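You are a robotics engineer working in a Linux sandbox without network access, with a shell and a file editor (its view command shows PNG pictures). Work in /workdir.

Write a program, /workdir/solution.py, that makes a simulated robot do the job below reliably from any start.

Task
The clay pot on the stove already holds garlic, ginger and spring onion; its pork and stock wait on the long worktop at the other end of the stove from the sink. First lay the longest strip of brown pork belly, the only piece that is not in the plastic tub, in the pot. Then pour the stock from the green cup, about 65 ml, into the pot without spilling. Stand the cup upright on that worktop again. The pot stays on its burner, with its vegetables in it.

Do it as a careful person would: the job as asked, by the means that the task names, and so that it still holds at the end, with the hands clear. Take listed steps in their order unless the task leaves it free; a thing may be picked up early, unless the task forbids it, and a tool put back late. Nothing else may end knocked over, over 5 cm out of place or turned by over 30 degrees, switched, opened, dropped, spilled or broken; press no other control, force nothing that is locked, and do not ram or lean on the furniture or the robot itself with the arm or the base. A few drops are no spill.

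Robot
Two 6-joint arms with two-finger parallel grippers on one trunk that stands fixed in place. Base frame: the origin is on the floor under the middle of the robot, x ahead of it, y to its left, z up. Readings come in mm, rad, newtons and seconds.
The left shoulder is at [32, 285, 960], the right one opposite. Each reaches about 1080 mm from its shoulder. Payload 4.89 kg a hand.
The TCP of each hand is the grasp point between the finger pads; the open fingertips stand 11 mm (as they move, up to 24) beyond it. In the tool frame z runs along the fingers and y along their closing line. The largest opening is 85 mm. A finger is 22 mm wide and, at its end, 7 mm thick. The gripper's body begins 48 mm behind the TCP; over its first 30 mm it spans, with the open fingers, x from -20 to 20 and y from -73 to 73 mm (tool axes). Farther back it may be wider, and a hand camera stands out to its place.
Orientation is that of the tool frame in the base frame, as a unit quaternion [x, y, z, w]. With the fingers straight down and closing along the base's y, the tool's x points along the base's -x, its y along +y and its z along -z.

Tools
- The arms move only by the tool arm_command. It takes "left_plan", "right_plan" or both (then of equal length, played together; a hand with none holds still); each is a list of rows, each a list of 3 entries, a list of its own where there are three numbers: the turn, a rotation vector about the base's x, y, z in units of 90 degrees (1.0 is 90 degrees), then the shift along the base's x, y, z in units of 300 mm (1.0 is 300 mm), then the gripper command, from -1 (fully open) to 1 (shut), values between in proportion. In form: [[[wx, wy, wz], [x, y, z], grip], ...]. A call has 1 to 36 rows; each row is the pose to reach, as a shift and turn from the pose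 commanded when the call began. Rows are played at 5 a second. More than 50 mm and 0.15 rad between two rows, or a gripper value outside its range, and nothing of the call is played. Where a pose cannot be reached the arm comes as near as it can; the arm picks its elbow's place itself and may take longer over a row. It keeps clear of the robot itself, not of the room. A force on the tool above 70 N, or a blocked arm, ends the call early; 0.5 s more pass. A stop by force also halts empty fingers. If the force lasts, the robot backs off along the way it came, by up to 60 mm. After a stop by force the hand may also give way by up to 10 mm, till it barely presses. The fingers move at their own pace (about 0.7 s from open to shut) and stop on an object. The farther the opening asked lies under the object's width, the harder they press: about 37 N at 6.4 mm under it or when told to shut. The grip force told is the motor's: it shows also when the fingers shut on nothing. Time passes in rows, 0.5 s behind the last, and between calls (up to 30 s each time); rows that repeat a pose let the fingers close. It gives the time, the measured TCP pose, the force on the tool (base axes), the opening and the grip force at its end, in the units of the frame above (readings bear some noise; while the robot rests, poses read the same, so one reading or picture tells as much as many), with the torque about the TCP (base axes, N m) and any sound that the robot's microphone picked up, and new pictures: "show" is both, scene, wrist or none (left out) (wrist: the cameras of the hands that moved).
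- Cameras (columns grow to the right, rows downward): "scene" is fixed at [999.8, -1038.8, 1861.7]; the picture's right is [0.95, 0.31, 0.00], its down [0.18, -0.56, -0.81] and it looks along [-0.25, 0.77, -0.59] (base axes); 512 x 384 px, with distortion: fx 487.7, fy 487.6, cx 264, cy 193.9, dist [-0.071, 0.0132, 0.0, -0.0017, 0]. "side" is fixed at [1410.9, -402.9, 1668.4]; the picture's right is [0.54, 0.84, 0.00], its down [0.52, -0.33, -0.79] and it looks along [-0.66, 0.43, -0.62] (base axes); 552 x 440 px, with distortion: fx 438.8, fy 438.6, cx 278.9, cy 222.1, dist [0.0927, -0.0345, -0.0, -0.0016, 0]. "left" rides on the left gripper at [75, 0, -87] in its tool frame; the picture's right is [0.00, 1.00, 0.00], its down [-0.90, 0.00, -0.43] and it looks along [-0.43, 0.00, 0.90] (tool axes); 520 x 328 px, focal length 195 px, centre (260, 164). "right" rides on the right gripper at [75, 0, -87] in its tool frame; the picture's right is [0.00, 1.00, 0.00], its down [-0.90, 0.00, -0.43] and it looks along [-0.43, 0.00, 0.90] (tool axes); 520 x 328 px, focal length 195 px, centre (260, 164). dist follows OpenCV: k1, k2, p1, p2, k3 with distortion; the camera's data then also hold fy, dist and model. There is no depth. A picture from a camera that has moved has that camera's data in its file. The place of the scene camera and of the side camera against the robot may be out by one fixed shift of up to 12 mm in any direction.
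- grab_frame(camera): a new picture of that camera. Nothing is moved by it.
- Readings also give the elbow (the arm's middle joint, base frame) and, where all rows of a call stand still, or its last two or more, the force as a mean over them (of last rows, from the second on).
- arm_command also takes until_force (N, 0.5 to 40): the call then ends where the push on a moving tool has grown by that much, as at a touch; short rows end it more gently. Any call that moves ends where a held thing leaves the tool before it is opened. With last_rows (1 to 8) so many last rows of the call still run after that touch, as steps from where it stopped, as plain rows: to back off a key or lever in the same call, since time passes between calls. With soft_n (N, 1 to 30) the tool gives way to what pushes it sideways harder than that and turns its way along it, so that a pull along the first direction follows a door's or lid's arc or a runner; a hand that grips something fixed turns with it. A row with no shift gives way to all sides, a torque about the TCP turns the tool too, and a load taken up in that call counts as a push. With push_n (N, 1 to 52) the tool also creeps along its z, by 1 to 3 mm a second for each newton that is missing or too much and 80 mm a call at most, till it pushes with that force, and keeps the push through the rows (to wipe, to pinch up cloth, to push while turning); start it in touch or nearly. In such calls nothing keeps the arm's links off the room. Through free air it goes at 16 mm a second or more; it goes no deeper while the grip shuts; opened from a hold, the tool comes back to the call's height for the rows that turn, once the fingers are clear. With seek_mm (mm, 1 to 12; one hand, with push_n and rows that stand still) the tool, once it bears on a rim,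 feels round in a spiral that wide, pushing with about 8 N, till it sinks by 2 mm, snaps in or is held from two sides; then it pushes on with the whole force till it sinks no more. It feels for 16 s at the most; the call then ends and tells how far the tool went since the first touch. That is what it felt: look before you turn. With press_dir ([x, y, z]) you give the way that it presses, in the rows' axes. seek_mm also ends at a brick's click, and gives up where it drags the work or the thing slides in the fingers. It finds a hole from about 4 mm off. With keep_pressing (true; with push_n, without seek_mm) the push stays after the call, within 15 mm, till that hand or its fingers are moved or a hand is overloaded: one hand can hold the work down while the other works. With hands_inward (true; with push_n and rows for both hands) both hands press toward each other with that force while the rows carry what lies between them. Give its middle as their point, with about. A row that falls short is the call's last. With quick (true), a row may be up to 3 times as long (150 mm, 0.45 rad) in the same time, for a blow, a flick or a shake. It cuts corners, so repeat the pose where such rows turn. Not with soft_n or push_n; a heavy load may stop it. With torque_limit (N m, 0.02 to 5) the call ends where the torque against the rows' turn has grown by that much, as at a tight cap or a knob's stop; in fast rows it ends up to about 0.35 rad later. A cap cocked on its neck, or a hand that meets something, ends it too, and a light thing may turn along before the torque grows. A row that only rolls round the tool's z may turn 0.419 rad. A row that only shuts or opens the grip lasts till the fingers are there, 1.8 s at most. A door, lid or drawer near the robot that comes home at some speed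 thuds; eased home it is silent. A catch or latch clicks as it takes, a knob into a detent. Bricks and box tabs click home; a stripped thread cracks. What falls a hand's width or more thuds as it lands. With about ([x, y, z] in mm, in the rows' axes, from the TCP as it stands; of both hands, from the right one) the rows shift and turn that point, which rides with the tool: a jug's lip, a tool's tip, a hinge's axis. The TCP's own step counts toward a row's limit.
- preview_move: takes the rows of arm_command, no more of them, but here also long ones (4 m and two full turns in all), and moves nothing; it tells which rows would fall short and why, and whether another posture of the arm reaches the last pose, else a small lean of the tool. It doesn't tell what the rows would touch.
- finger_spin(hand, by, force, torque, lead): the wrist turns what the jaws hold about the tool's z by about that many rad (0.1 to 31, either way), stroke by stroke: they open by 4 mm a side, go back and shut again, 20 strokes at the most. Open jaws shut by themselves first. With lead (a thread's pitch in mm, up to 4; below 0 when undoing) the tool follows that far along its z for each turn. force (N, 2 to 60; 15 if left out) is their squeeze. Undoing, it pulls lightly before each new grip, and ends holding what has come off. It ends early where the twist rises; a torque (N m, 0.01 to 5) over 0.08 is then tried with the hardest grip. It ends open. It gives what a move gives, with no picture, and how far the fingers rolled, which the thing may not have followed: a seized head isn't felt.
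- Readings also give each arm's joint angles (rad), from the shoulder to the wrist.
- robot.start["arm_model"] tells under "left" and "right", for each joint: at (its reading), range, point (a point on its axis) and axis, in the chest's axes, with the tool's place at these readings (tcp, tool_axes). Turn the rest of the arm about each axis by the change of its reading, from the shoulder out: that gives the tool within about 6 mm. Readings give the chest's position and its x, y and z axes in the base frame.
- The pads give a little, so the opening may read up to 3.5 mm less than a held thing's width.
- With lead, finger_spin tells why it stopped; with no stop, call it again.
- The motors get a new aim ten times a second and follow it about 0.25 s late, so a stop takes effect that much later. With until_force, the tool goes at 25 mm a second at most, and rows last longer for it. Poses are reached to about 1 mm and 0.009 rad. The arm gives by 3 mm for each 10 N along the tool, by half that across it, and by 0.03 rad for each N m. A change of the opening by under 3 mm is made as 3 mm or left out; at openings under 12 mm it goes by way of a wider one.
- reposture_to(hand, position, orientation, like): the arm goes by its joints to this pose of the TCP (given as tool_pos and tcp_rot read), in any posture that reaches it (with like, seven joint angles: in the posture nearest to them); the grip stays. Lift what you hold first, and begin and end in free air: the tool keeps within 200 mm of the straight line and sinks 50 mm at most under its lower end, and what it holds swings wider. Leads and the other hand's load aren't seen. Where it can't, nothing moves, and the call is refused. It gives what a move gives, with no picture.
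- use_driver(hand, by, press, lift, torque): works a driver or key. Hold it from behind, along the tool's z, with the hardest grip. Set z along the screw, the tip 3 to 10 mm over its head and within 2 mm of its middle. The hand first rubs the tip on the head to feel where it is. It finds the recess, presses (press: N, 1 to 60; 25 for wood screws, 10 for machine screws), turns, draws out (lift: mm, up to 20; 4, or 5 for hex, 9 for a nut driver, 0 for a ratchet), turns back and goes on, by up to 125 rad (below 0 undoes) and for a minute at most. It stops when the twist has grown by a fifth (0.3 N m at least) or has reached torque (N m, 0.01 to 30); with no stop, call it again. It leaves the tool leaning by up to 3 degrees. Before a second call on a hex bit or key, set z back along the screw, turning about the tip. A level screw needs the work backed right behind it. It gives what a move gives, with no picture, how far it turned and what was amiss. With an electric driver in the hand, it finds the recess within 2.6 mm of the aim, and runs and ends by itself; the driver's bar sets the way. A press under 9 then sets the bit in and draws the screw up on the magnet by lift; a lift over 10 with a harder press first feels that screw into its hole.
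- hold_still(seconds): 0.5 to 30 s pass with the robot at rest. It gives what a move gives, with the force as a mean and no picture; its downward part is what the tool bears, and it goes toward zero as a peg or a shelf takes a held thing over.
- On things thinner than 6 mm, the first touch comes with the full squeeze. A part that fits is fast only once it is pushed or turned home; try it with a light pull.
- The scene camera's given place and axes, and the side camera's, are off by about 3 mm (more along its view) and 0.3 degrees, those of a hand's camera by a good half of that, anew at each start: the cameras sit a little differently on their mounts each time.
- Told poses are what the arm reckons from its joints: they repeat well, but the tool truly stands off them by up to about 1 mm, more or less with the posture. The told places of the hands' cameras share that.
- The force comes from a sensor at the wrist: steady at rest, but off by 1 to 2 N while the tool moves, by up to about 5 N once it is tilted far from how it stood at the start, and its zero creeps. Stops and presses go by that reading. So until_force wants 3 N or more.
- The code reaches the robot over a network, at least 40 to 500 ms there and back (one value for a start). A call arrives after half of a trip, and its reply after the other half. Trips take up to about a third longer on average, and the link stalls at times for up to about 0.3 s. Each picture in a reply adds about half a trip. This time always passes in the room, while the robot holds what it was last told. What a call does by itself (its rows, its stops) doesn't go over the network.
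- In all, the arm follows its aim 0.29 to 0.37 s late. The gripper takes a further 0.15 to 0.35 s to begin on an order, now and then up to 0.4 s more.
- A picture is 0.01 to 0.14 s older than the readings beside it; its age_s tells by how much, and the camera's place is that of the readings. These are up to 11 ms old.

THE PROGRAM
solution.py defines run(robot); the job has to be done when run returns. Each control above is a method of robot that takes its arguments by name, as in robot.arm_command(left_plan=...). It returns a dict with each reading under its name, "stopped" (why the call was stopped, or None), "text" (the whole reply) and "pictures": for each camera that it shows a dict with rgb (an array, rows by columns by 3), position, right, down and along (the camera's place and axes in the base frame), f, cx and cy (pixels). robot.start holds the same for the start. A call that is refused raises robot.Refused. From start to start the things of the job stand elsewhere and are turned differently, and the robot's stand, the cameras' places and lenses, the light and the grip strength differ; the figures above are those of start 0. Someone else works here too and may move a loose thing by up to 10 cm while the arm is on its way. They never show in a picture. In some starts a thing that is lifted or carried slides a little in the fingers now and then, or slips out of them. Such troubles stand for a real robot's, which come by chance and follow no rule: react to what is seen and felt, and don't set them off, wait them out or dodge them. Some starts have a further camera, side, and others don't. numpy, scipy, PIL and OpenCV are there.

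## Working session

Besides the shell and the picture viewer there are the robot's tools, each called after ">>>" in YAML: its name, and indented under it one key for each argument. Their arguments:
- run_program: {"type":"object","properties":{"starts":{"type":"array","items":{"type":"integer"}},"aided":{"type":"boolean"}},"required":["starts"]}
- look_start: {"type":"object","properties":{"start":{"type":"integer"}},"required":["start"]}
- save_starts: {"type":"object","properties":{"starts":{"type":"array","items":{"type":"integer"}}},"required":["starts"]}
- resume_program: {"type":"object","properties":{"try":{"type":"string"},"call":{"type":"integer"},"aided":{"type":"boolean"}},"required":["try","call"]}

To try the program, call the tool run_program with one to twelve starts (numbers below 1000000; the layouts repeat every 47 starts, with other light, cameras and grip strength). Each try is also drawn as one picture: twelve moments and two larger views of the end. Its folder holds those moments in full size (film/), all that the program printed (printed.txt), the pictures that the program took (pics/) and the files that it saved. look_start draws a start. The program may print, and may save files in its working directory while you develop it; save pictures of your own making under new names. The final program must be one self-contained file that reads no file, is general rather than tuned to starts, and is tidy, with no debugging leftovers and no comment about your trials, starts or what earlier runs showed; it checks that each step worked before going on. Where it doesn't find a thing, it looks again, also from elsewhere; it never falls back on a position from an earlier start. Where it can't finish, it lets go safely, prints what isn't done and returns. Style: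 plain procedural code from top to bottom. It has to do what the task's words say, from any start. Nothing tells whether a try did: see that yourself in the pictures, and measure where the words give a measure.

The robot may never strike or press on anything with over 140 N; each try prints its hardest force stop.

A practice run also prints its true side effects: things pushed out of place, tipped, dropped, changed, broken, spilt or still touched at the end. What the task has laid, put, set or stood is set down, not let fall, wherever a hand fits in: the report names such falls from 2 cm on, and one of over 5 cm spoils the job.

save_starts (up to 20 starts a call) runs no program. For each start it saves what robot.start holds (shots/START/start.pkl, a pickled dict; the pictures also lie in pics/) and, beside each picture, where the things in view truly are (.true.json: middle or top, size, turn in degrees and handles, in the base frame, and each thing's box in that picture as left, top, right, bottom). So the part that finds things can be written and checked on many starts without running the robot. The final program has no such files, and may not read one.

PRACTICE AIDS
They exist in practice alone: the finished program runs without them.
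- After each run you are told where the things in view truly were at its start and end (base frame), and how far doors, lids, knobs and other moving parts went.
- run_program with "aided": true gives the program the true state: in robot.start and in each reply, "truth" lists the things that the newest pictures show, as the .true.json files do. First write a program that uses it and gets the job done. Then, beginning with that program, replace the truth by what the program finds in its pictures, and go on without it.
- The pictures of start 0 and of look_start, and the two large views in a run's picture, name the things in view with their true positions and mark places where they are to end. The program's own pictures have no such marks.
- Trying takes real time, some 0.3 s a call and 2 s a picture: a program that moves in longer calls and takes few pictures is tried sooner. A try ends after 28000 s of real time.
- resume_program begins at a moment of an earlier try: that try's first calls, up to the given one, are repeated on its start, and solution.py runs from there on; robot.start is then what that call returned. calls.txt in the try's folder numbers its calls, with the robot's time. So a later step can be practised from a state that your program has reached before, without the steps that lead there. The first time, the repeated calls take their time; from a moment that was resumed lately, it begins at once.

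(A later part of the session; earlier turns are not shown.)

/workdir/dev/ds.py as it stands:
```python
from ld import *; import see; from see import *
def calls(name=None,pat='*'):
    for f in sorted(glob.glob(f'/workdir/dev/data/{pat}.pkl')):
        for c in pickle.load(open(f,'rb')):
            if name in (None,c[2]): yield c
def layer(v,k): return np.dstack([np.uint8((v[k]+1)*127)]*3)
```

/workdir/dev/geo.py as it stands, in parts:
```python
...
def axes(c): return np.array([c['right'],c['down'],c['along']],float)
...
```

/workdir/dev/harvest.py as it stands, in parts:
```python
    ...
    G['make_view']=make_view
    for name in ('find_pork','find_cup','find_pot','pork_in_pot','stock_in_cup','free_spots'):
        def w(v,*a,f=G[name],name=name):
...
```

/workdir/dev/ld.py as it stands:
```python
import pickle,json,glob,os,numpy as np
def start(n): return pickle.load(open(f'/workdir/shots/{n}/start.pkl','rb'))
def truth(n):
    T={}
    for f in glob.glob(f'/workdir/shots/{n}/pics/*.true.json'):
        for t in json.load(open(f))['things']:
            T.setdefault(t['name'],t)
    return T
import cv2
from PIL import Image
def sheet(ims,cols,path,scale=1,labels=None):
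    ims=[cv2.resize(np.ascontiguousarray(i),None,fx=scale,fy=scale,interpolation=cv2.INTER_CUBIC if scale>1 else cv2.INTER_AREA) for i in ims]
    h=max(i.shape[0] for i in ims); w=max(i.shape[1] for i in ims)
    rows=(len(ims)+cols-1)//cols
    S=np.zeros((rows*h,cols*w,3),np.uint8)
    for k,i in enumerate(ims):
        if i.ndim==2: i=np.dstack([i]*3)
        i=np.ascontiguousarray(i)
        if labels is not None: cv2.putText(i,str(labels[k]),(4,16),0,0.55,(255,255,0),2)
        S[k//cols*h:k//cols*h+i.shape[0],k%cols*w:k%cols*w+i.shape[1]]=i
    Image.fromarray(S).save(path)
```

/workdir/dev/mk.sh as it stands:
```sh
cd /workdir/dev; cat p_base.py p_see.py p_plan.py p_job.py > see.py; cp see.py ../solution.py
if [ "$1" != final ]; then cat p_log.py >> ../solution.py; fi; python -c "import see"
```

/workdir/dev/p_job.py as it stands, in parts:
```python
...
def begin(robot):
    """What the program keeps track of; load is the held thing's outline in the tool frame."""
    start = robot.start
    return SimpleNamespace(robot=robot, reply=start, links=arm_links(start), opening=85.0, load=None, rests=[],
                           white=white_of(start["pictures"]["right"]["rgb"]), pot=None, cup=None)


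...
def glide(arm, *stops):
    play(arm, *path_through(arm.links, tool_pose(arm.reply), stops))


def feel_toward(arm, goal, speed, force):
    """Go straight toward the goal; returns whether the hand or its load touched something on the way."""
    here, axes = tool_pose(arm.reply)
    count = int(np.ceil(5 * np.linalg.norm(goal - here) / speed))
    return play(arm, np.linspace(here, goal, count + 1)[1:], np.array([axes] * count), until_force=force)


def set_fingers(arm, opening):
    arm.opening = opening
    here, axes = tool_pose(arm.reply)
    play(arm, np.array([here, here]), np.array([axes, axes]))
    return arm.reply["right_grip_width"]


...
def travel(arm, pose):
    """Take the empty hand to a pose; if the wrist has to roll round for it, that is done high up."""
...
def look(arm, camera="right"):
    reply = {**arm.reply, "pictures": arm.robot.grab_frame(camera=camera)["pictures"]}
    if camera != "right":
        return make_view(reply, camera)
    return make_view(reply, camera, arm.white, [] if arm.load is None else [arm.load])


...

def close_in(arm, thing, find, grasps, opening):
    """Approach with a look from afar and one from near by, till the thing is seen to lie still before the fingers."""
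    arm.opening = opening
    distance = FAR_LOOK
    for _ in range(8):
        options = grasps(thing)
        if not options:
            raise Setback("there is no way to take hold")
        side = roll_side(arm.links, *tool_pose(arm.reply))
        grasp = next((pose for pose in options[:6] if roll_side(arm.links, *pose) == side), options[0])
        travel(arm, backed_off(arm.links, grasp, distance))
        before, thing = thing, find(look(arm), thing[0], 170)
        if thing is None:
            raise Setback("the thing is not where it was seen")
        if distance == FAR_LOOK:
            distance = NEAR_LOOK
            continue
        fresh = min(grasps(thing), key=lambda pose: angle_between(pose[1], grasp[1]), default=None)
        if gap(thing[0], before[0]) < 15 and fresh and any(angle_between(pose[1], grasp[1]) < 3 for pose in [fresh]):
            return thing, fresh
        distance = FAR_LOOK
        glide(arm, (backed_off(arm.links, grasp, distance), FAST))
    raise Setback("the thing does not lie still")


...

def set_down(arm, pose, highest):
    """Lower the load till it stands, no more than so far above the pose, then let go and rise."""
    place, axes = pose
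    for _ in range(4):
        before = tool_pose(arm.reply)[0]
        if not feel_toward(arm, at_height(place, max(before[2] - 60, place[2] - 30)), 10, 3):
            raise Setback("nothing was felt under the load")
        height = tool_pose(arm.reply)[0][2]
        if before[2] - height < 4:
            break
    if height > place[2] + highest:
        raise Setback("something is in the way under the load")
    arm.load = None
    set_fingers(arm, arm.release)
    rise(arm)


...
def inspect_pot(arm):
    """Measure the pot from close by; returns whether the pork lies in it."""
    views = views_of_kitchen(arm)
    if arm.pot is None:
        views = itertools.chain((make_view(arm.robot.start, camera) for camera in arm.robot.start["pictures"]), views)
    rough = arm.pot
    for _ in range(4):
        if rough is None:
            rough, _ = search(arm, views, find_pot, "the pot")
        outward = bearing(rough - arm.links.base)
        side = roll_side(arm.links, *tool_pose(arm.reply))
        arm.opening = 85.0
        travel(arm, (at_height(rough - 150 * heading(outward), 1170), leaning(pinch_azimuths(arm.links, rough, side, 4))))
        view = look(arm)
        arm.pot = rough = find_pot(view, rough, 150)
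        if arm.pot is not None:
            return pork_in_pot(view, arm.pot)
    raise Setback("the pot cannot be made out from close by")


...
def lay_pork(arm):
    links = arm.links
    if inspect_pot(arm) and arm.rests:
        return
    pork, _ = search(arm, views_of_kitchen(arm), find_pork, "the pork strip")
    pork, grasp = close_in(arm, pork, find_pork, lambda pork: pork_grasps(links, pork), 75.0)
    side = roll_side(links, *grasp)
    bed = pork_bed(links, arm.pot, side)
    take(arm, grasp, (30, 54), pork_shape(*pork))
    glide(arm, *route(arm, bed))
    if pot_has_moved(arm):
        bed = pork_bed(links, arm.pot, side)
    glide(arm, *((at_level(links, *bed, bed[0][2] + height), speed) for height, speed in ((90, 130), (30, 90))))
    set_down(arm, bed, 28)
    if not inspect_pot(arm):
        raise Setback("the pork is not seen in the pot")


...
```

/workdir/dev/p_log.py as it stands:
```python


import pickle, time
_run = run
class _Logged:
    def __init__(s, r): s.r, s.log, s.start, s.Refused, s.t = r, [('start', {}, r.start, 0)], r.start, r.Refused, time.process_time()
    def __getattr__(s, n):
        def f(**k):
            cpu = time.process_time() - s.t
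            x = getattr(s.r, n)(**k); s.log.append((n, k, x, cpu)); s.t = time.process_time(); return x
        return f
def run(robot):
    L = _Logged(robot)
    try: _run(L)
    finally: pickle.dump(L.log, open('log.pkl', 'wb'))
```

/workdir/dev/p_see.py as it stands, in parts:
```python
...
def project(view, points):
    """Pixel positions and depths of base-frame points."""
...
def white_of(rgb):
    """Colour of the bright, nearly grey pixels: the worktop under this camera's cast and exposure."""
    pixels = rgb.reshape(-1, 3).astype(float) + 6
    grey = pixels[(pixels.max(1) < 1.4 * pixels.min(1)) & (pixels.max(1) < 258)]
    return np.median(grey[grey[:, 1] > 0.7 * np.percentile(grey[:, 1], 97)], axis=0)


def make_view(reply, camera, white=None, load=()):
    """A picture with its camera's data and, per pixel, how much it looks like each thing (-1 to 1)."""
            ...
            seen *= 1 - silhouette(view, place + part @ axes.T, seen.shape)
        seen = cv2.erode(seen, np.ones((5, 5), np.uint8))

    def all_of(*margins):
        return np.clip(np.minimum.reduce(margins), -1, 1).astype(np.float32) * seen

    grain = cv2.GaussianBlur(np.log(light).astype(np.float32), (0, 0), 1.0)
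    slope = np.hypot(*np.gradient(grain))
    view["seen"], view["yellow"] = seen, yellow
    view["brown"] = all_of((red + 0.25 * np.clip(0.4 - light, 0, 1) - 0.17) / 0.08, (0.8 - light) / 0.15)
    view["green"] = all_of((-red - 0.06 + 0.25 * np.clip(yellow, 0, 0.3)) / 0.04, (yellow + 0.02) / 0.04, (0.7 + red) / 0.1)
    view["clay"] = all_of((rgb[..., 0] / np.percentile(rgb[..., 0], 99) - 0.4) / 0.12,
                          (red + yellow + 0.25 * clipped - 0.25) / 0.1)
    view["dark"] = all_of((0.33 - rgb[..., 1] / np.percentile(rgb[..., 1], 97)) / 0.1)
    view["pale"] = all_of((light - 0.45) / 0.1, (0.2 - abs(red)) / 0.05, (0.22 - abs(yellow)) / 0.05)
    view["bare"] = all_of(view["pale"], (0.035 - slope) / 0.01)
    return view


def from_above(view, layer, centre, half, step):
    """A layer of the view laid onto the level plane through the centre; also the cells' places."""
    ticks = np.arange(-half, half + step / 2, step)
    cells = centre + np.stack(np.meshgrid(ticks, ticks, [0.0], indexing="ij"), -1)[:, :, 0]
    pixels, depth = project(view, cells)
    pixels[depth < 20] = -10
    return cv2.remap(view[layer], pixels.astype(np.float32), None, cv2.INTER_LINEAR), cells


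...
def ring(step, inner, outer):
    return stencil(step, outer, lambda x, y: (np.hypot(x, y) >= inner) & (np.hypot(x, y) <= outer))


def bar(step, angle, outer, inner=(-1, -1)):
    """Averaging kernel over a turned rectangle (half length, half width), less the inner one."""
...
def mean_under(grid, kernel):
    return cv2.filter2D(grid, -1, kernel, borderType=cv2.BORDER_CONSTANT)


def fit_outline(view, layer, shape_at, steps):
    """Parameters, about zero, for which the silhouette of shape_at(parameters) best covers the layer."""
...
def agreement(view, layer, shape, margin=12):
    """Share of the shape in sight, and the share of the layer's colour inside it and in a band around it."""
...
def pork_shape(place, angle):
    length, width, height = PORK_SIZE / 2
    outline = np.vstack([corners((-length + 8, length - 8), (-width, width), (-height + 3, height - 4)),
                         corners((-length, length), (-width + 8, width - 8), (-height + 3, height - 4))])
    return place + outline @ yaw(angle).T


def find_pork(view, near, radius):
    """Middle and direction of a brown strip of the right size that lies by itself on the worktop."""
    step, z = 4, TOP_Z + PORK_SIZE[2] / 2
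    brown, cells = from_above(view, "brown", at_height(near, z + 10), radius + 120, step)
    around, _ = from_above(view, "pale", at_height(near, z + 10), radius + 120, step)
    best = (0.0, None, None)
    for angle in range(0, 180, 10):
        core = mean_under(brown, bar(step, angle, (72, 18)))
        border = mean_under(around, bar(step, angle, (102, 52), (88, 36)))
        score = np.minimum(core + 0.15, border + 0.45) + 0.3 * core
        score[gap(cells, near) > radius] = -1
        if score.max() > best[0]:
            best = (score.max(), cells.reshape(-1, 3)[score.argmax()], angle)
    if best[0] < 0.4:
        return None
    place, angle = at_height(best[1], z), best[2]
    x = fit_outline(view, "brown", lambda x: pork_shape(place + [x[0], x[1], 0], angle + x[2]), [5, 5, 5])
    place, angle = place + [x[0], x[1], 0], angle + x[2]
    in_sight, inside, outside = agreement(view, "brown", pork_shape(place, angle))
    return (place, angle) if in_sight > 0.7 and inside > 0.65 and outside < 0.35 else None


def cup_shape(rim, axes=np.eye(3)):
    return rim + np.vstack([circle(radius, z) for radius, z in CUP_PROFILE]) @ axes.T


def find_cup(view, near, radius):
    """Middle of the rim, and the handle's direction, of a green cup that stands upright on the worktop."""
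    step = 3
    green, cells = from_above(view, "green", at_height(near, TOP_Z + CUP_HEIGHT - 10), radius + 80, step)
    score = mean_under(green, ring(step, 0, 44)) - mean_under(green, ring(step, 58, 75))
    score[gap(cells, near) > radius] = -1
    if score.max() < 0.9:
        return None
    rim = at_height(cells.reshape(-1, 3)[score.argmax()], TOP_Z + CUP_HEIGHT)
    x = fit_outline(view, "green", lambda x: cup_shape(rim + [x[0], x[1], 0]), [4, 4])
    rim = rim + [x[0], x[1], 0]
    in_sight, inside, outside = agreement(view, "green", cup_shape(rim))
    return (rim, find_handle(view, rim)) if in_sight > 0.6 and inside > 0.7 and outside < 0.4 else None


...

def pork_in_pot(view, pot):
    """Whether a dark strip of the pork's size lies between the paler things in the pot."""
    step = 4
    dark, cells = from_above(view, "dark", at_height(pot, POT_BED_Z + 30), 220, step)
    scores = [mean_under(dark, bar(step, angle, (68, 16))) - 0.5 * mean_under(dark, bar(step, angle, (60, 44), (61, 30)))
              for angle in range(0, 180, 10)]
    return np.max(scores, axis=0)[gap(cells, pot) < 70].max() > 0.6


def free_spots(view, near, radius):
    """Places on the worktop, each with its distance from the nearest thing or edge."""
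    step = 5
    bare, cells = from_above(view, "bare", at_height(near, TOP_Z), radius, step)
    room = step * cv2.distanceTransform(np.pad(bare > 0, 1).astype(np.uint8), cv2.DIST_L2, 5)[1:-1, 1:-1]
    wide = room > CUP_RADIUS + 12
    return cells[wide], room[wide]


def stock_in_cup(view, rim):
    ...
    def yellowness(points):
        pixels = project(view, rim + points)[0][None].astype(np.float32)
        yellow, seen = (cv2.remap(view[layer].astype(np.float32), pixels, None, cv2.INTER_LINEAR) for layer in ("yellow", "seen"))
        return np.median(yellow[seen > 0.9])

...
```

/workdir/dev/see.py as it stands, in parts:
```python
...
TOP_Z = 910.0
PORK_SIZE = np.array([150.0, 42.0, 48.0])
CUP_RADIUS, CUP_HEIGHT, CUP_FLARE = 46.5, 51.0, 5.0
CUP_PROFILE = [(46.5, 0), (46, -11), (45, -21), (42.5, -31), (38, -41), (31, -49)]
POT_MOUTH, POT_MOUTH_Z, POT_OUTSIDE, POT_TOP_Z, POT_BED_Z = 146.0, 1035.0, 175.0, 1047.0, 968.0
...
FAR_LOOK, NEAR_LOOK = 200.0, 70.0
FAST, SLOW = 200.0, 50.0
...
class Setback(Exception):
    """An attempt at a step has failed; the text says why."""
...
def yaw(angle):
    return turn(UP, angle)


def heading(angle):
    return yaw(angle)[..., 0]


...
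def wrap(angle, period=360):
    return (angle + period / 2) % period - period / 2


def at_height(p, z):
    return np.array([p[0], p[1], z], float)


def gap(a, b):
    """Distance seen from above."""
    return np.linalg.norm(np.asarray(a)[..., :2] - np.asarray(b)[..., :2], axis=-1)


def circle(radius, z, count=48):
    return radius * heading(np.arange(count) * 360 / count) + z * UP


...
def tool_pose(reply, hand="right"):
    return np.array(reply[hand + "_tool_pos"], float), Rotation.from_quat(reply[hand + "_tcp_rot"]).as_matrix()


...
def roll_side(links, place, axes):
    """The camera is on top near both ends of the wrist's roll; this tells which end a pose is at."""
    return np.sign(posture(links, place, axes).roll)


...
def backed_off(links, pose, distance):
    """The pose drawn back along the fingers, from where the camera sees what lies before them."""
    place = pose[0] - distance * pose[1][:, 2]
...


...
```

```bash
cd /workdir/dev; python - <<'E'
s=open('p_see.py').read()
s=s.replace("    if score.max() < 0.9:\n        return None\n    rim = at_height","    if score.max() < 1.12:\n        return None\n    rim = at_height")
s=s.replace("if in_sight > 0.6 and inside > 0.7 and outside < 0.4 else None","if in_sight > 0.6 and inside > 0.5 and outside < 0.4 else None")
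open('p_see.py','w').write(s)
E
sh mk.sh; cat > t12.py <<'E'
from ds import *
ims=[];lab=[]
for tag,i,name,va,a,x in calls('find_cup'):
    v=make_view(*va)
    if abs(v['position'][2]-1133)>5: continue
    n=int(tag.split('start')[1])%47; t=truth(n)['green cup']; rim=at_height(t['centre']-12*heading(t['yaw']),961)
    f=find_cup(v,*a); c=project(v,rim)[0].round().astype(int); S=2.5
    im=cv2.resize((255*(v['rgb']/255.)**.6).astype(np.uint8)[c[1]-60:c[1]+60,c[0]-60:c[0]+60],None,fx=S,fy=S,interpolation=cv2.INTER_CUBIC)
    for p,col in ((rim,(0,255,255)),(f[0],(255,0,0))):
        for u in project(v,p+circle(46.5,0))[0]: cv2.circle(im,tuple(np.round((u-c+60+.5)*S-.5).astype(int).tolist()),1,col,-1)
    ims.append(im); lab.append(tag[-3:])
sheet(ims,5,'/tmp/a.png',1,lab)
E
python t12.py
```

```text
(no output)
```

View /tmp/a.png

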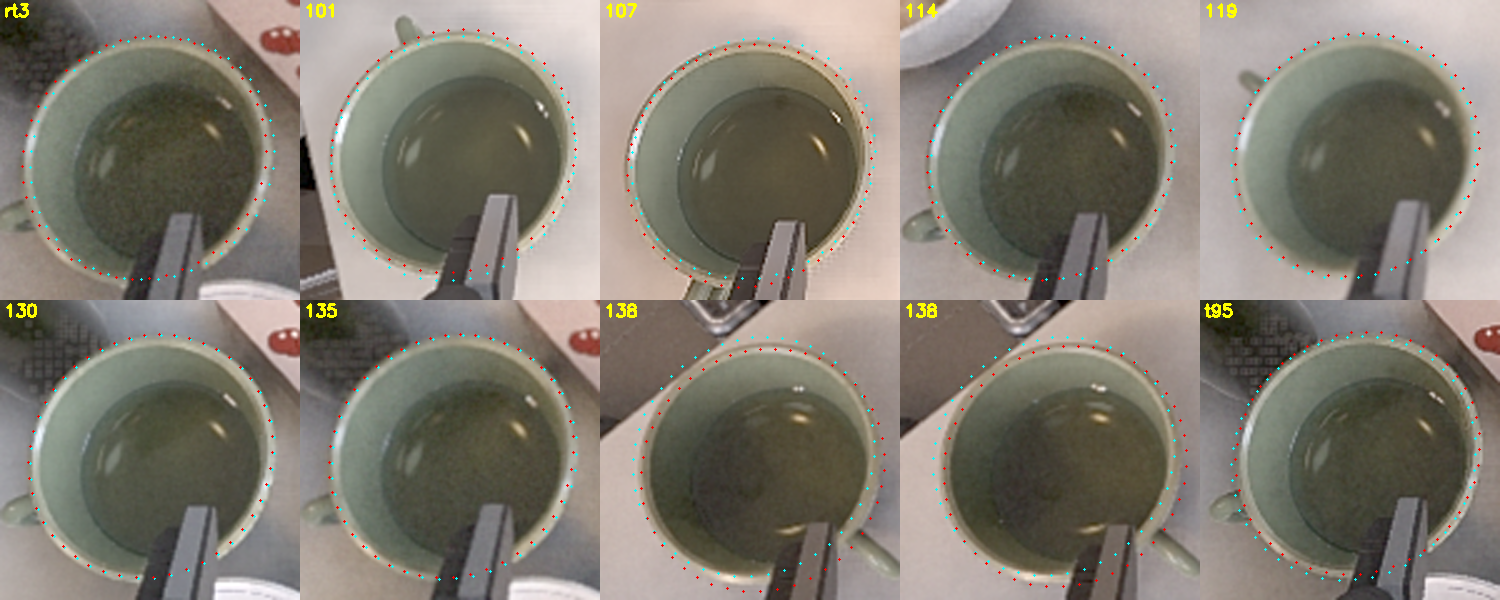

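```bash
cd /workdir/dev; python - <<'E'
s=open('p_see.py').read()
s=s.replace('''def cup_shape(rim, axes=np.eye(3)):
    return rim + np.vstack([circle(radius, z) for radius, z in CUP_PROFILE]) @ axes.T''','''def cup_shape(rim, growth=0.0):
    return rim + np.vstack([circle(radius + growth, z) for radius, z in CUP_PROFILE])''')
s=s.replace('''lambda x: cup_shape(rim + [x[0], x[1], 0]), [4, 4])''','''lambda x: cup_shape(rim + [x[0], x[1], 0], np.clip(x[2], -5, 2)), [4, 4, -2])''')
open('p_see.py','w').write(s)
E
sh mk.sh; cat > t13.py <<'E'
from ds import *
E=[]
for tag,i,name,va,a,x in calls('find_cup'):
    v=make_view(*va)
    if abs(v['position'][2]-1133)>5: continue
    n=int(tag.split('start')[1])%47; t=truth(n)['green cup']; rim=at_height(t['centre']-12*heading(t['yaw']),961)
    f=find_cup(v,*a); E.append((f[0]-rim)[:2].round(1).tolist())
print(E)
def porkdiag(view,near,radius):
    step, z = 4, TOP_Z + PORK_SIZE[2] / 2
    brown, cells = from_above(view, "brown", at_height(near, z + 10), radius + 120, step)
    around, _ = from_above(view, "pale", at_height(near, z + 10), radius + 120, step)
    A=np.arange(0,180,10)
    core=np.array([mean_under(brown, bar(step, angle, (72, 18))) for angle in A]); border=np.array([mean_under(around, bar(step, angle, (102, 52), (88, 36))) for angle in A])
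    score = np.minimum(core + 0.15, border + 0.45) + 0.3 * core; score[:,gap(cells, near) > radius] = -1; out=[]
    for k in range(2):
        j=np.unravel_index(score.argmax(),score.shape); place=at_height(cells[j[1:]],z); angle=A[j[0]]; s=score[j]; score[:,gap(cells,place)<100]=-1
        x = fit_outline(view, "brown", lambda x: pork_shape(place + [x[0], x[1], 0], angle + x[2]), [5, 5, 5])
        place, angle = place + [x[0], x[1], 0], angle + x[2]
        out.append((place[:2],angle,s,core[j],border[j],*agreement(view, "brown", pork_shape(place, angle))))
    return out
for tag,i,name,va,a,x in calls('find_pork'):
    v=make_view(*va); n=int(tag.split('start')[1])%47; t=truth(n)['long pork belly strip']; c=np.array(t['centre'][:2])
    d=porkdiag(v,*a)
    print(tag[-3:],i,int(v['position'][2]),((d[0][0]-c)@yaw(t['yaw'])[:2,:2]).round().astype(int),int(wrap(d[0][1]-t['yaw'],180)),np.round(d[0][2:],2),np.round(d[1][2:],2) if d[1][2]>.3 else '')
E
python t13.py
```

```text
[[-0.8, 2.9], [2.3, 2.0], [-3.1, 2.8], [-1.0, 1.3], [0.6, -0.3], [0.1, 0.7], [0.4, 2.9], [1.8, -1.1], [2.0, -0.9], [2.4, -0.9]]
rt3 6 1436 [0 3] 2 [1.25 0.85 0.98 1.09 0.67 0.  ] [0.78 0.49 0.29 0.56 0.81 0.34]
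rt3 9 1217 [3 4] -1 [1.05 0.69 0.95 1.06 0.69 0.  ] 
rt3 11 1113 [-1  3] -1 [1.26 0.85 0.77 1.03 0.81 0.  ] [0.31 0.12 0.27 1.03 0.81 0.  ]
101 6 1435 [-2 -2] 3 [1.31 0.9  0.96 1.09 0.74 0.  ] [0.64 0.37 0.1  1.08 0.65 0.52]
101 9 1217 [-4  0] 0 [0.96 0.63 0.96 1.06 0.69 0.  ] 
101 11 1114 [51 73] 16 [0.49 0.26 0.51 0.38 0.6  0.01] 
101 17 1436 [45 68] 14 [1.24 0.84 0.82 1.09 0.7  0.  ] [0.62 0.36 0.11 1.09 0.64 0.53]
101 20 1216 [42 71] 11 [0.98 0.64 0.94 1.06 0.7  0.  ] [0.46 0.24 0.12 0.86 0.64 0.16]
101 22 1114 [44 71] 11 [1.18 0.8  0.74 1.03 0.79 0.  ] [0.41 0.2  0.24 1.03 0.79 0.  ]
107 6 1436 [-1 -3] -1 [1.39 0.95 1.   1.09 0.77 0.  ] [0.8  0.5  0.21 1.07 0.88 0.66]
107 8 1216 [ 0 -2] 0 [1.36 0.93 1.   1.06 0.85 0.  ] [0.65 0.4  0.08 1.05 0.98 0.63]
107 10 1113 [ 0 -2] 0 [1.36 0.93 0.94 1.03 0.88 0.  ] [0.54 0.3  0.19 0.26 0.73 0.14]
114 6 1436 [ 2 -2] 0 [1.18 0.8  0.65 1.09 0.74 0.  ] [0.64 0.38 0.07 1.02 0.87 0.58]
114 9 1216 [ 1 -2] 0 [1.06 0.7  0.71 1.06 0.75 0.  ] [ 0.46  0.26 -0.07  0.58  0.85  0.18]
114 11 1114 [ -9 -54] -4 [1.1  0.73 0.68 0.85 0.78 0.1 ] [0.41 0.2  0.15 0.86 0.78 0.09]
114 14 1215 [-19 -55] -3 [0.97 0.63 0.68 1.06 0.73 0.01] [ 0.45  0.24 -0.08  0.95  0.61  0.37]
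114 16 1114 [-10 -55] -4 [1.17 0.78 0.6  1.03 0.8  0.12] [0.56 0.31 0.12 1.03 0.8  0.13]
119 6 1436 [ 2 -2] 2 [1.21 0.82 0.63 1.09 0.68 0.  ] [0.76 0.47 0.31 0.55 0.8  0.29]
119 9 1216 [6 0] 0 [0.97 0.63 0.74 1.06 0.65 0.  ] 
119 15 1436 [ 1 -1] 2 [1.2  0.81 0.63 1.09 0.68 0.01] [0.73 0.45 0.3  0.5  0.81 0.3 ]
119 18 1216 [6 0] 0 [0.98 0.64 0.72 1.06 0.65 0.  ] 
119 20 1113 [3 0] -1 [1.18 0.79 0.61 1.03 0.77 0.03] [0.43 0.22 0.12 1.03 0.77 0.03]
130 6 1436 [ 1 -5] 3 [1.35 0.92 0.86 1.08 0.76 0.  ] [1.01 0.66 0.36 0.91 0.82 0.4 ]
130 9 1217 [-2  0] 0 [0.89 0.57 0.84 1.06 0.66 0.  ] [0.65 0.43 0.07 1.04 0.69 0.47]
130 11 1114 [-1 -1] 0 [1.12 0.75 0.69 1.03 0.77 0.  ] [ 0.39  0.18 -0.01  0.76  0.54  0.18]
135 6 1436 [-3  2] -1 [1.39 0.95 1.   1.08 0.76 0.  ] [1.06 0.72 0.4  0.94 0.86 0.54]
135 8 1216 [-6 -1] 0 [1.25 0.85 1.   1.06 0.79 0.  ] [0.44 0.22 0.01 1.06 0.62 0.33]
135 10 1114 [-62  55] 0 [1.32 0.9  0.81 1.03 0.74 0.  ] [ 0.44  0.22 -0.04  0.51  0.78  0.18]
135 13 1216 [-66  53] 1 [1.23 0.83 0.89 1.06 0.78 0.  ] [ 0.3   0.12 -0.11  1.06  0.78  0.  ]
135 15 1114 [-62  55] 1 [1.3  0.89 0.79 1.03 0.83 0.  ] [0.36 0.16 0.31 1.03 0.83 0.  ]
138 6 1435 [-1  4] -2 [1.17 0.78 0.89 1.09 0.67 0.  ] [0.78 0.49 0.21 0.6  0.86 0.46]
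138 8 1217 [2 0] 0 [1.4  0.96 1.   1.06 0.83 0.  ] [0.72 0.56 0.11 1.01 0.89 0.58]
138 10 1114 [-73   9] 0 [0.97 0.63 0.5  0.61 0.84 0.  ] [0.72 0.45 0.13 0.55 0.88 0.3 ]
138 15 1436 [-69  15] -2 [1.14 0.76 0.81 1.08 0.69 0.  ] [0.83 0.53 0.22 0.64 0.9  0.48]
138 17 1216 [-65  10] 0 [1.41 0.97 1.   1.06 0.84 0.  ] [0.97 0.66 0.32 0.75 0.97 0.67]
138 19 1114 [-67   9] 0 [1.33 0.91 0.85 1.03 0.82 0.  ] [0.87 0.62 0.23 0.95 0.83 0.29]
t95 7 1435 [-9  3] -4 [1.33 0.91 0.95 1.11 0.78 0.  ] [1.04 0.69 0.39 0.97 0.83 0.48]
t95 9 1216 [-3  2] 0 [1.3  0.88 0.94 1.06 0.82 0.  ] [ 0.5   0.28 -0.04  0.7   0.77  0.41]
t95 11 1113 [-4  2] 0 [1.31 0.9  0.86 1.03 0.85 0.  ] 
```

```bash
cd /workdir/dev; cat > t14.py <<'E'
from ds import *
def sc(view,pot,thr):
    step=4; rgb=cv2.GaussianBlur(view['rgb'].astype(np.float32),(0,0),.8)+6
    view['G']=rgb[...,1]
    G,cells=from_above(view,'G',at_height(pot,POT_BED_Z+30),220,step)
    ref=np.percentile(G[gap(cells,pot)<130],75)
    dark=np.clip((thr-G/ref)/.12,0,1).astype(np.float32)
    S=[mean_under(dark,bar(step,a,(68,15)))-0.6*mean_under(dark,bar(step,a,(90,44),(80,30))) for a in range(0,180,10)]
    return np.max(S,0)[gap(cells,pot)<70].max()
for tag,i,name,va,a,x in calls('pork_in_pot'):
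    v=make_view(*va); print(tag[-3:],i,bool(x),[round(float(sc(v,a[0],t)),2) for t in (.45,.55,.65)])
E
python t14.py
```

```text
rt3 4 False [0.45, 0.43, 0.47]
rt3 23 True [0.9, 0.91, 0.86]
101 4 False [0.44, 0.44, 0.43]
101 14 False [0.53, 0.51, 0.48]
101 34 False [0.83, 0.89, 0.87]
101 36 True [0.86, 0.88, 0.86]
107 4 False [0.46, 0.47, 0.46]
107 22 True [0.84, 0.84, 0.82]
114 4 False [0.45, 0.45, 0.45]
114 28 True [0.92, 0.92, 0.88]
119 4 False [0.44, 0.44, 0.44]
119 12 False [0.49, 0.46, 0.47]
119 32 True [0.88, 0.89, 0.84]
130 4 False [0.44, 0.45, 0.43]
130 23 True [0.78, 0.75, 0.74]
135 4 False [0.47, 0.47, 0.48]
135 27 True [0.75, 0.75, 0.75]
138 4 False [0.47, 0.46, 0.45]
138 13 False [0.45, 0.45, 0.45]
138 31 True [0.86, 0.84, 0.81]
t95 4 False [0.47, 0.45, 0.44]
t95 23 True [0.75, 0.75, 0.73]
```

```bash
cd /workdir/dev; python - <<'E'
s=open('p_see.py').read()
i=s.index('def pork_in_pot'); j=s.index('def free_spots')
s=s[:i]+'''def shade_in_pot(view, pot):
    """Where the inside of the pot is dark (1) against its clay (0), seen from above."""
    light, cells = from_above(view, "light", at_height(pot, POT_BED_Z + 30), 140, 4)
    inside = gap(cells, pot) < 130
    return (np.clip((0.55 - light / np.percentile(light[inside], 75)) / 0.12, 0, 1) * inside).astype(np.float32)


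def pork_in_pot(shade, shade_before):
    """Whether a dark strip of the pork's size has come into the pot."""
    new = shade * (1 - 0.7 * shade_before)
    return max(mean_under(new, bar(4, angle, (68, 15))).max() for angle in range(0, 180, 10))


'''+s[j:]
s=s.replace('''    view["dark"] = all_of((0.33 - rgb[..., 1] / np.percentile(rgb[..., 1], 97)) / 0.1)
''','')
s=s.replace('''view["seen"], view["yellow"] = seen, yellow''','''view.update(seen=seen, yellow=yellow.astype(np.float32), light=light.astype(np.float32))''')
s=s.replace("cv2.remap(view[layer].astype(np.float32), pixels","cv2.remap(view[layer], pixels")
open('p_see.py','w').write(s)
E
sh mk.sh; python - <<'E'
from ds import *
first={}; ims=[]
for tag,i,name,va,a,x in calls('pork_in_pot'):
    s=shade_in_pot(make_view(*va),a[0]); b=first.setdefault(tag,s); print(tag[-3:],i,round(float(pork_in_pot(s,b)),2),end=' | '); ims.append(np.uint8(s*255))
sheet(ims,11,'/tmp/a.png',1.8)
E
```

```text
rt3 4 0.3 | rt3 23 0.98 | 101 4 0.27 | 101 14 0.45 | 101 34 0.96 | 101 36 0.97 | 107 4 0.25 | 107 22 0.96 | 114 4 0.27 | 114 28 0.98 | 119 4 0.26 | 119 12 0.54 | 119 32 0.98 | 130 4 0.26 | 130 23 0.96 | 135 4 0.21 | 135 27 0.95 | 138 4 0.25 | 138 13 0.33 | 138 31 0.99 | t95 4 0.29 | t95 23 0.93 | 
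```

View /tmp/a.png

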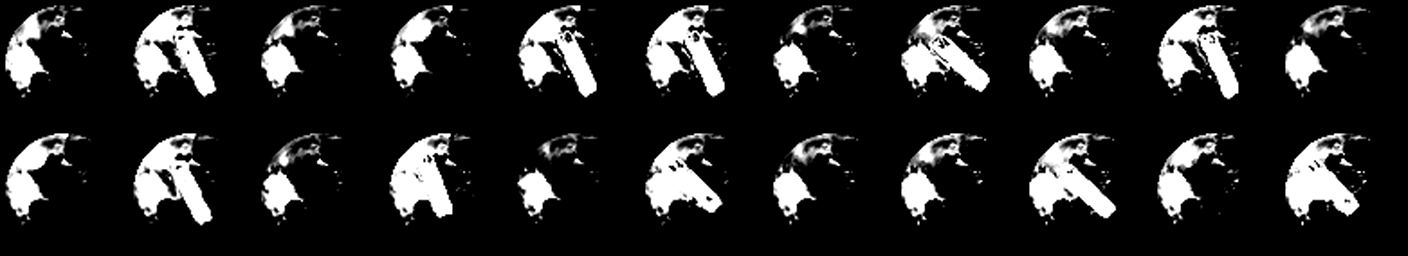

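```bash
cd /workdir/dev; python - <<'E'
s=open('p_see.py').read()
s=s.replace('''    new = shade * (1 - 0.7 * shade_before)
    return max(mean_under(new, bar(4, angle, (68, 15))).max() for angle in range(0, 180, 10))''','''    new = shade * (1 - 0.7 * shade_before)
    middle = slice(len(new) // 2 - 13, len(new) // 2 + 14)
    return max(mean_under(new, bar(4, angle, (68, 15)))[middle, middle].max() for angle in range(0, 180, 10)) > 0.68''')
i=s.index('def find_pork'); j=s.index('def cup_shape')
s=s[:i]+'''def find_pork(view, near, radius):
    """Middle and direction of a brown strip of the right length that lies by itself on the worktop."""
    step, z, angles = 4, TOP_Z + PORK_SIZE[2] / 2, np.arange(0, 180, 10)
    brown, cells = from_above(view, "brown", at_height(near, z + 10), radius + 120, step)
    pale, _ = from_above(view, "pale", at_height(near, z + 10), radius + 120, step)
    core = np.array([mean_under(brown, bar(step, angle, (72, 18))) for angle in angles])
    border = np.array([mean_under(pale, bar(step, angle, (102, 52), (88, 36))) for angle in angles])
    score = (np.minimum(core + 0.15, border + 0.45) + 0.3 * core) * (gap(cells, near) < radius)
    for _ in range(3):
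        if score.max() < 0.5:
            break
        best = np.unravel_index(score.argmax(), score.shape)
        place, angle = at_height(cells[best[1:]], z), angles[best[0]]
        score[:, gap(cells, place) < 100] = 0
        x = fit_outline(view, "brown", lambda x: pork_shape(place + [x[0], x[1], 0], angle + x[2]), [5, 5, 5])
        place, angle = place + [x[0], x[1], 0], angle + x[2]
        in_sight, inside, outside = agreement(view, "brown", pork_shape(place, angle))
        if in_sight > 0.45 and inside > 0.5 and outside < 0.25 * min(in_sight, 1):
            return place, angle
    return None


'''+s[j:]
s=s.replace('''    score = mean_under(green, ring(step, 0, 44)) - mean_under(green, ring(step, 58, 75))
''','''    seen, _ = from_above(view, "seen", at_height(near, TOP_Z + CUP_HEIGHT - 10), radius + 80, step)
    within, around = (mean_under(green, kernel) / np.maximum(mean_under(seen, kernel), 0.55)
                      for kernel in (ring(step, 0, 44), ring(step, 58, 75)))
    score = within - around
''')
s=s.replace("if in_sight > 0.6 and inside > 0.5 and outside < 0.4 else None","if in_sight > 0.5 and inside > 0.5 and outside < 0.4 else None")
open('p_see.py','w').write(s)

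s=open('p_job.py').read()
i=s.index('def close_in'); j=s.index('def set_down')
s=s[:i]+'''def best_grasp(arm, options):
    """One of the first options, if possible one for which the wrist need not roll round."""
    if not options:
        raise Setback("there is no way to take hold")
    side = roll_side(arm.links, *tool_pose(arm.reply))
    return next((pose for pose in options[:4] if roll_side(arm.links, *pose) == side), options[0])


def small_shift(arm, place, find):
    """How far a fresh look puts the thing from this place; None if it has been moved."""
    thing = find(look(arm), place, 60)
    return thing[0] - place if thing is not None and gap(thing[0], place) < 15 else None


def close_in(arm, thing, find, grasps, opening):
    """Bring the open fingers round a thing, looking at it from afar, from near by and on arrival."""
    links, arm.opening = arm.links, opening
    for _ in range(4):
        travel(arm, backed_off(links, best_grasp(arm, grasps(thing)), FAR_LOOK))
        thing = find(look(arm), thing[0], 170)
        if thing is None:
            raise Setback("the thing is no longer where it was seen")
        grasp = best_grasp(arm, grasps(thing))
        travel(arm, backed_off(links, grasp, NEAR_LOOK))
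        shift = small_shift(arm, thing[0], find)
        if shift is not None:
            thing, grasp = (thing[0] + shift, thing[1]), (grasp[0] + shift, grasp[1])
            glide(arm, (backed_off(links, grasp, NEAR_LOOK - 15), SLOW))
            feel_toward(arm, grasp[0], 22, 5)
            arrived = np.linalg.norm(tool_pose(arm.reply)[0] - grasp[0]) < 5
            if arrived and small_shift(arm, thing[0], find) is not None:
                return thing, grasp
        glide(arm, (backed_off(links, grasp, NEAR_LOOK), SLOW), (backed_off(links, grasp, FAR_LOOK), FAST))
    raise Setback("the fingers did not get round the thing")


def take(arm, grasp, widths, outline):
    """Shut the fingers, and make sure that they hold something of the right width."""
    opening = arm.opening
    if not widths[0] < set_fingers(arm, 0) < widths[1]:
        set_fingers(arm, opening)
        raise Setback("the fingers did not get the right hold")
    arm.load, arm.release, arm.rests = (outline - grasp[0]) @ grasp[1], opening, [grasp]


'''+s[j:]
s=s.replace('''            return pork_in_pot(view, arm.pot)
''','''            shade = shade_in_pot(view, arm.pot)
            if arm.shade is None:
                arm.shade = shade
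            return pork_in_pot(shade, arm.shade)
''')
s=s.replace("    if inspect_pot(arm) and arm.rests:","    if inspect_pot(arm):")
s=s.replace("pot=None, cup=None)","pot=None, shade=None)")
open('p_job.py','w').write(s)
s=open('harvest.py').read()
s=s.replace("'pork_in_pot','stock_in_cup','free_spots'):","'shade_in_pot','stock_in_cup','free_spots'):\n        if name not in G: continue")
open('harvest.py','w').write(s)
E
sh mk.sh; cat > t15.py <<'E'
from ds import *
for tag,i,name,va,a,x in calls():
    if name in ('find_pork','find_cup'):
        y=getattr(see,name)(make_view(*va),*a)
        if y is None or x is None or gap(x[0],y[0])>5: print(tag,i,name,x is not None,y and y[0].round())
for d in ['006_start1','007_start2','007_start3','007_start4','007_start5','007_start6']:
    L=pickle.load(open(f'../runs/{d}/log.pkl','rb')); n=int(d[-1]); W=white_of(start(n)['pictures']['right']['rgb']); T=truth(n)
    for r in L:
        if 'right' in r['pictures'] and r['right_tool_pos'][2]<970 and r['right_grip_width']>20 and r['right_gripper_force']<5:
            v=make_view(r,'right',W); cup=r['right_grip_width']<30
            p=at_height(T['green cup']['centre']-12*heading(127),961) if cup else np.array(T['long pork belly strip']['centre'])
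            f=(find_cup if cup else find_pork)(v,p,60); print(d,cup,f and (f[0]-p)[:2].round(1),f and np.round(agreement(v,'green',cup_shape(f[0])) if cup else agreement(v,'brown',pork_shape(*f)),2))
E
python t15.py
```

```text
010_start101 11 find_pork False None
010_start107 24 find_cup False [ 807. -129.  961.]
010_start119 9 find_pork False [ 691. -201.  934.]
010_start135 29 find_cup False [1055. -138.  961.]
010_start138 10 find_pork False [ 584. -377.  934.]
010_start138 33 find_cup False [810. -75. 961.]
010_start138 37 find_cup False [815. -76. 961.]
010_start138 43 find_cup False [814. -74. 961.]
006_start1 False [-5.  -0.8] [0.65 0.83 0.01]
006_start1 True [-0.1  1.9] [0.62 0.9  0.04]
007_start2 False [ 0.2 -1.5] [0.67 0.94 0.  ]
007_start2 True [-1.3  4. ] [0.6  0.96 0.19]
007_start3 False [-3.3  5.1] [0.64 0.86 0.01]
007_start3 True [-2.3  1.7] [0.59 0.9  0.14]
007_start4 False [-2.4  3.5] [0.65 0.84 0.01]
007_start4 True [1.8 1.6] [0.63 0.88 0.04]
007_start5 False [-3.5  1.3] [0.66 0.84 0.01]
007_start5 True [-0.2 -2.4] [0.6  0.9  0.09]
007_start6 False [-0.  -2.9] [0.67 0.92 0.  ]
007_start6 True [ 0.9 -0.6] [0.62 0.91 0.04]
```

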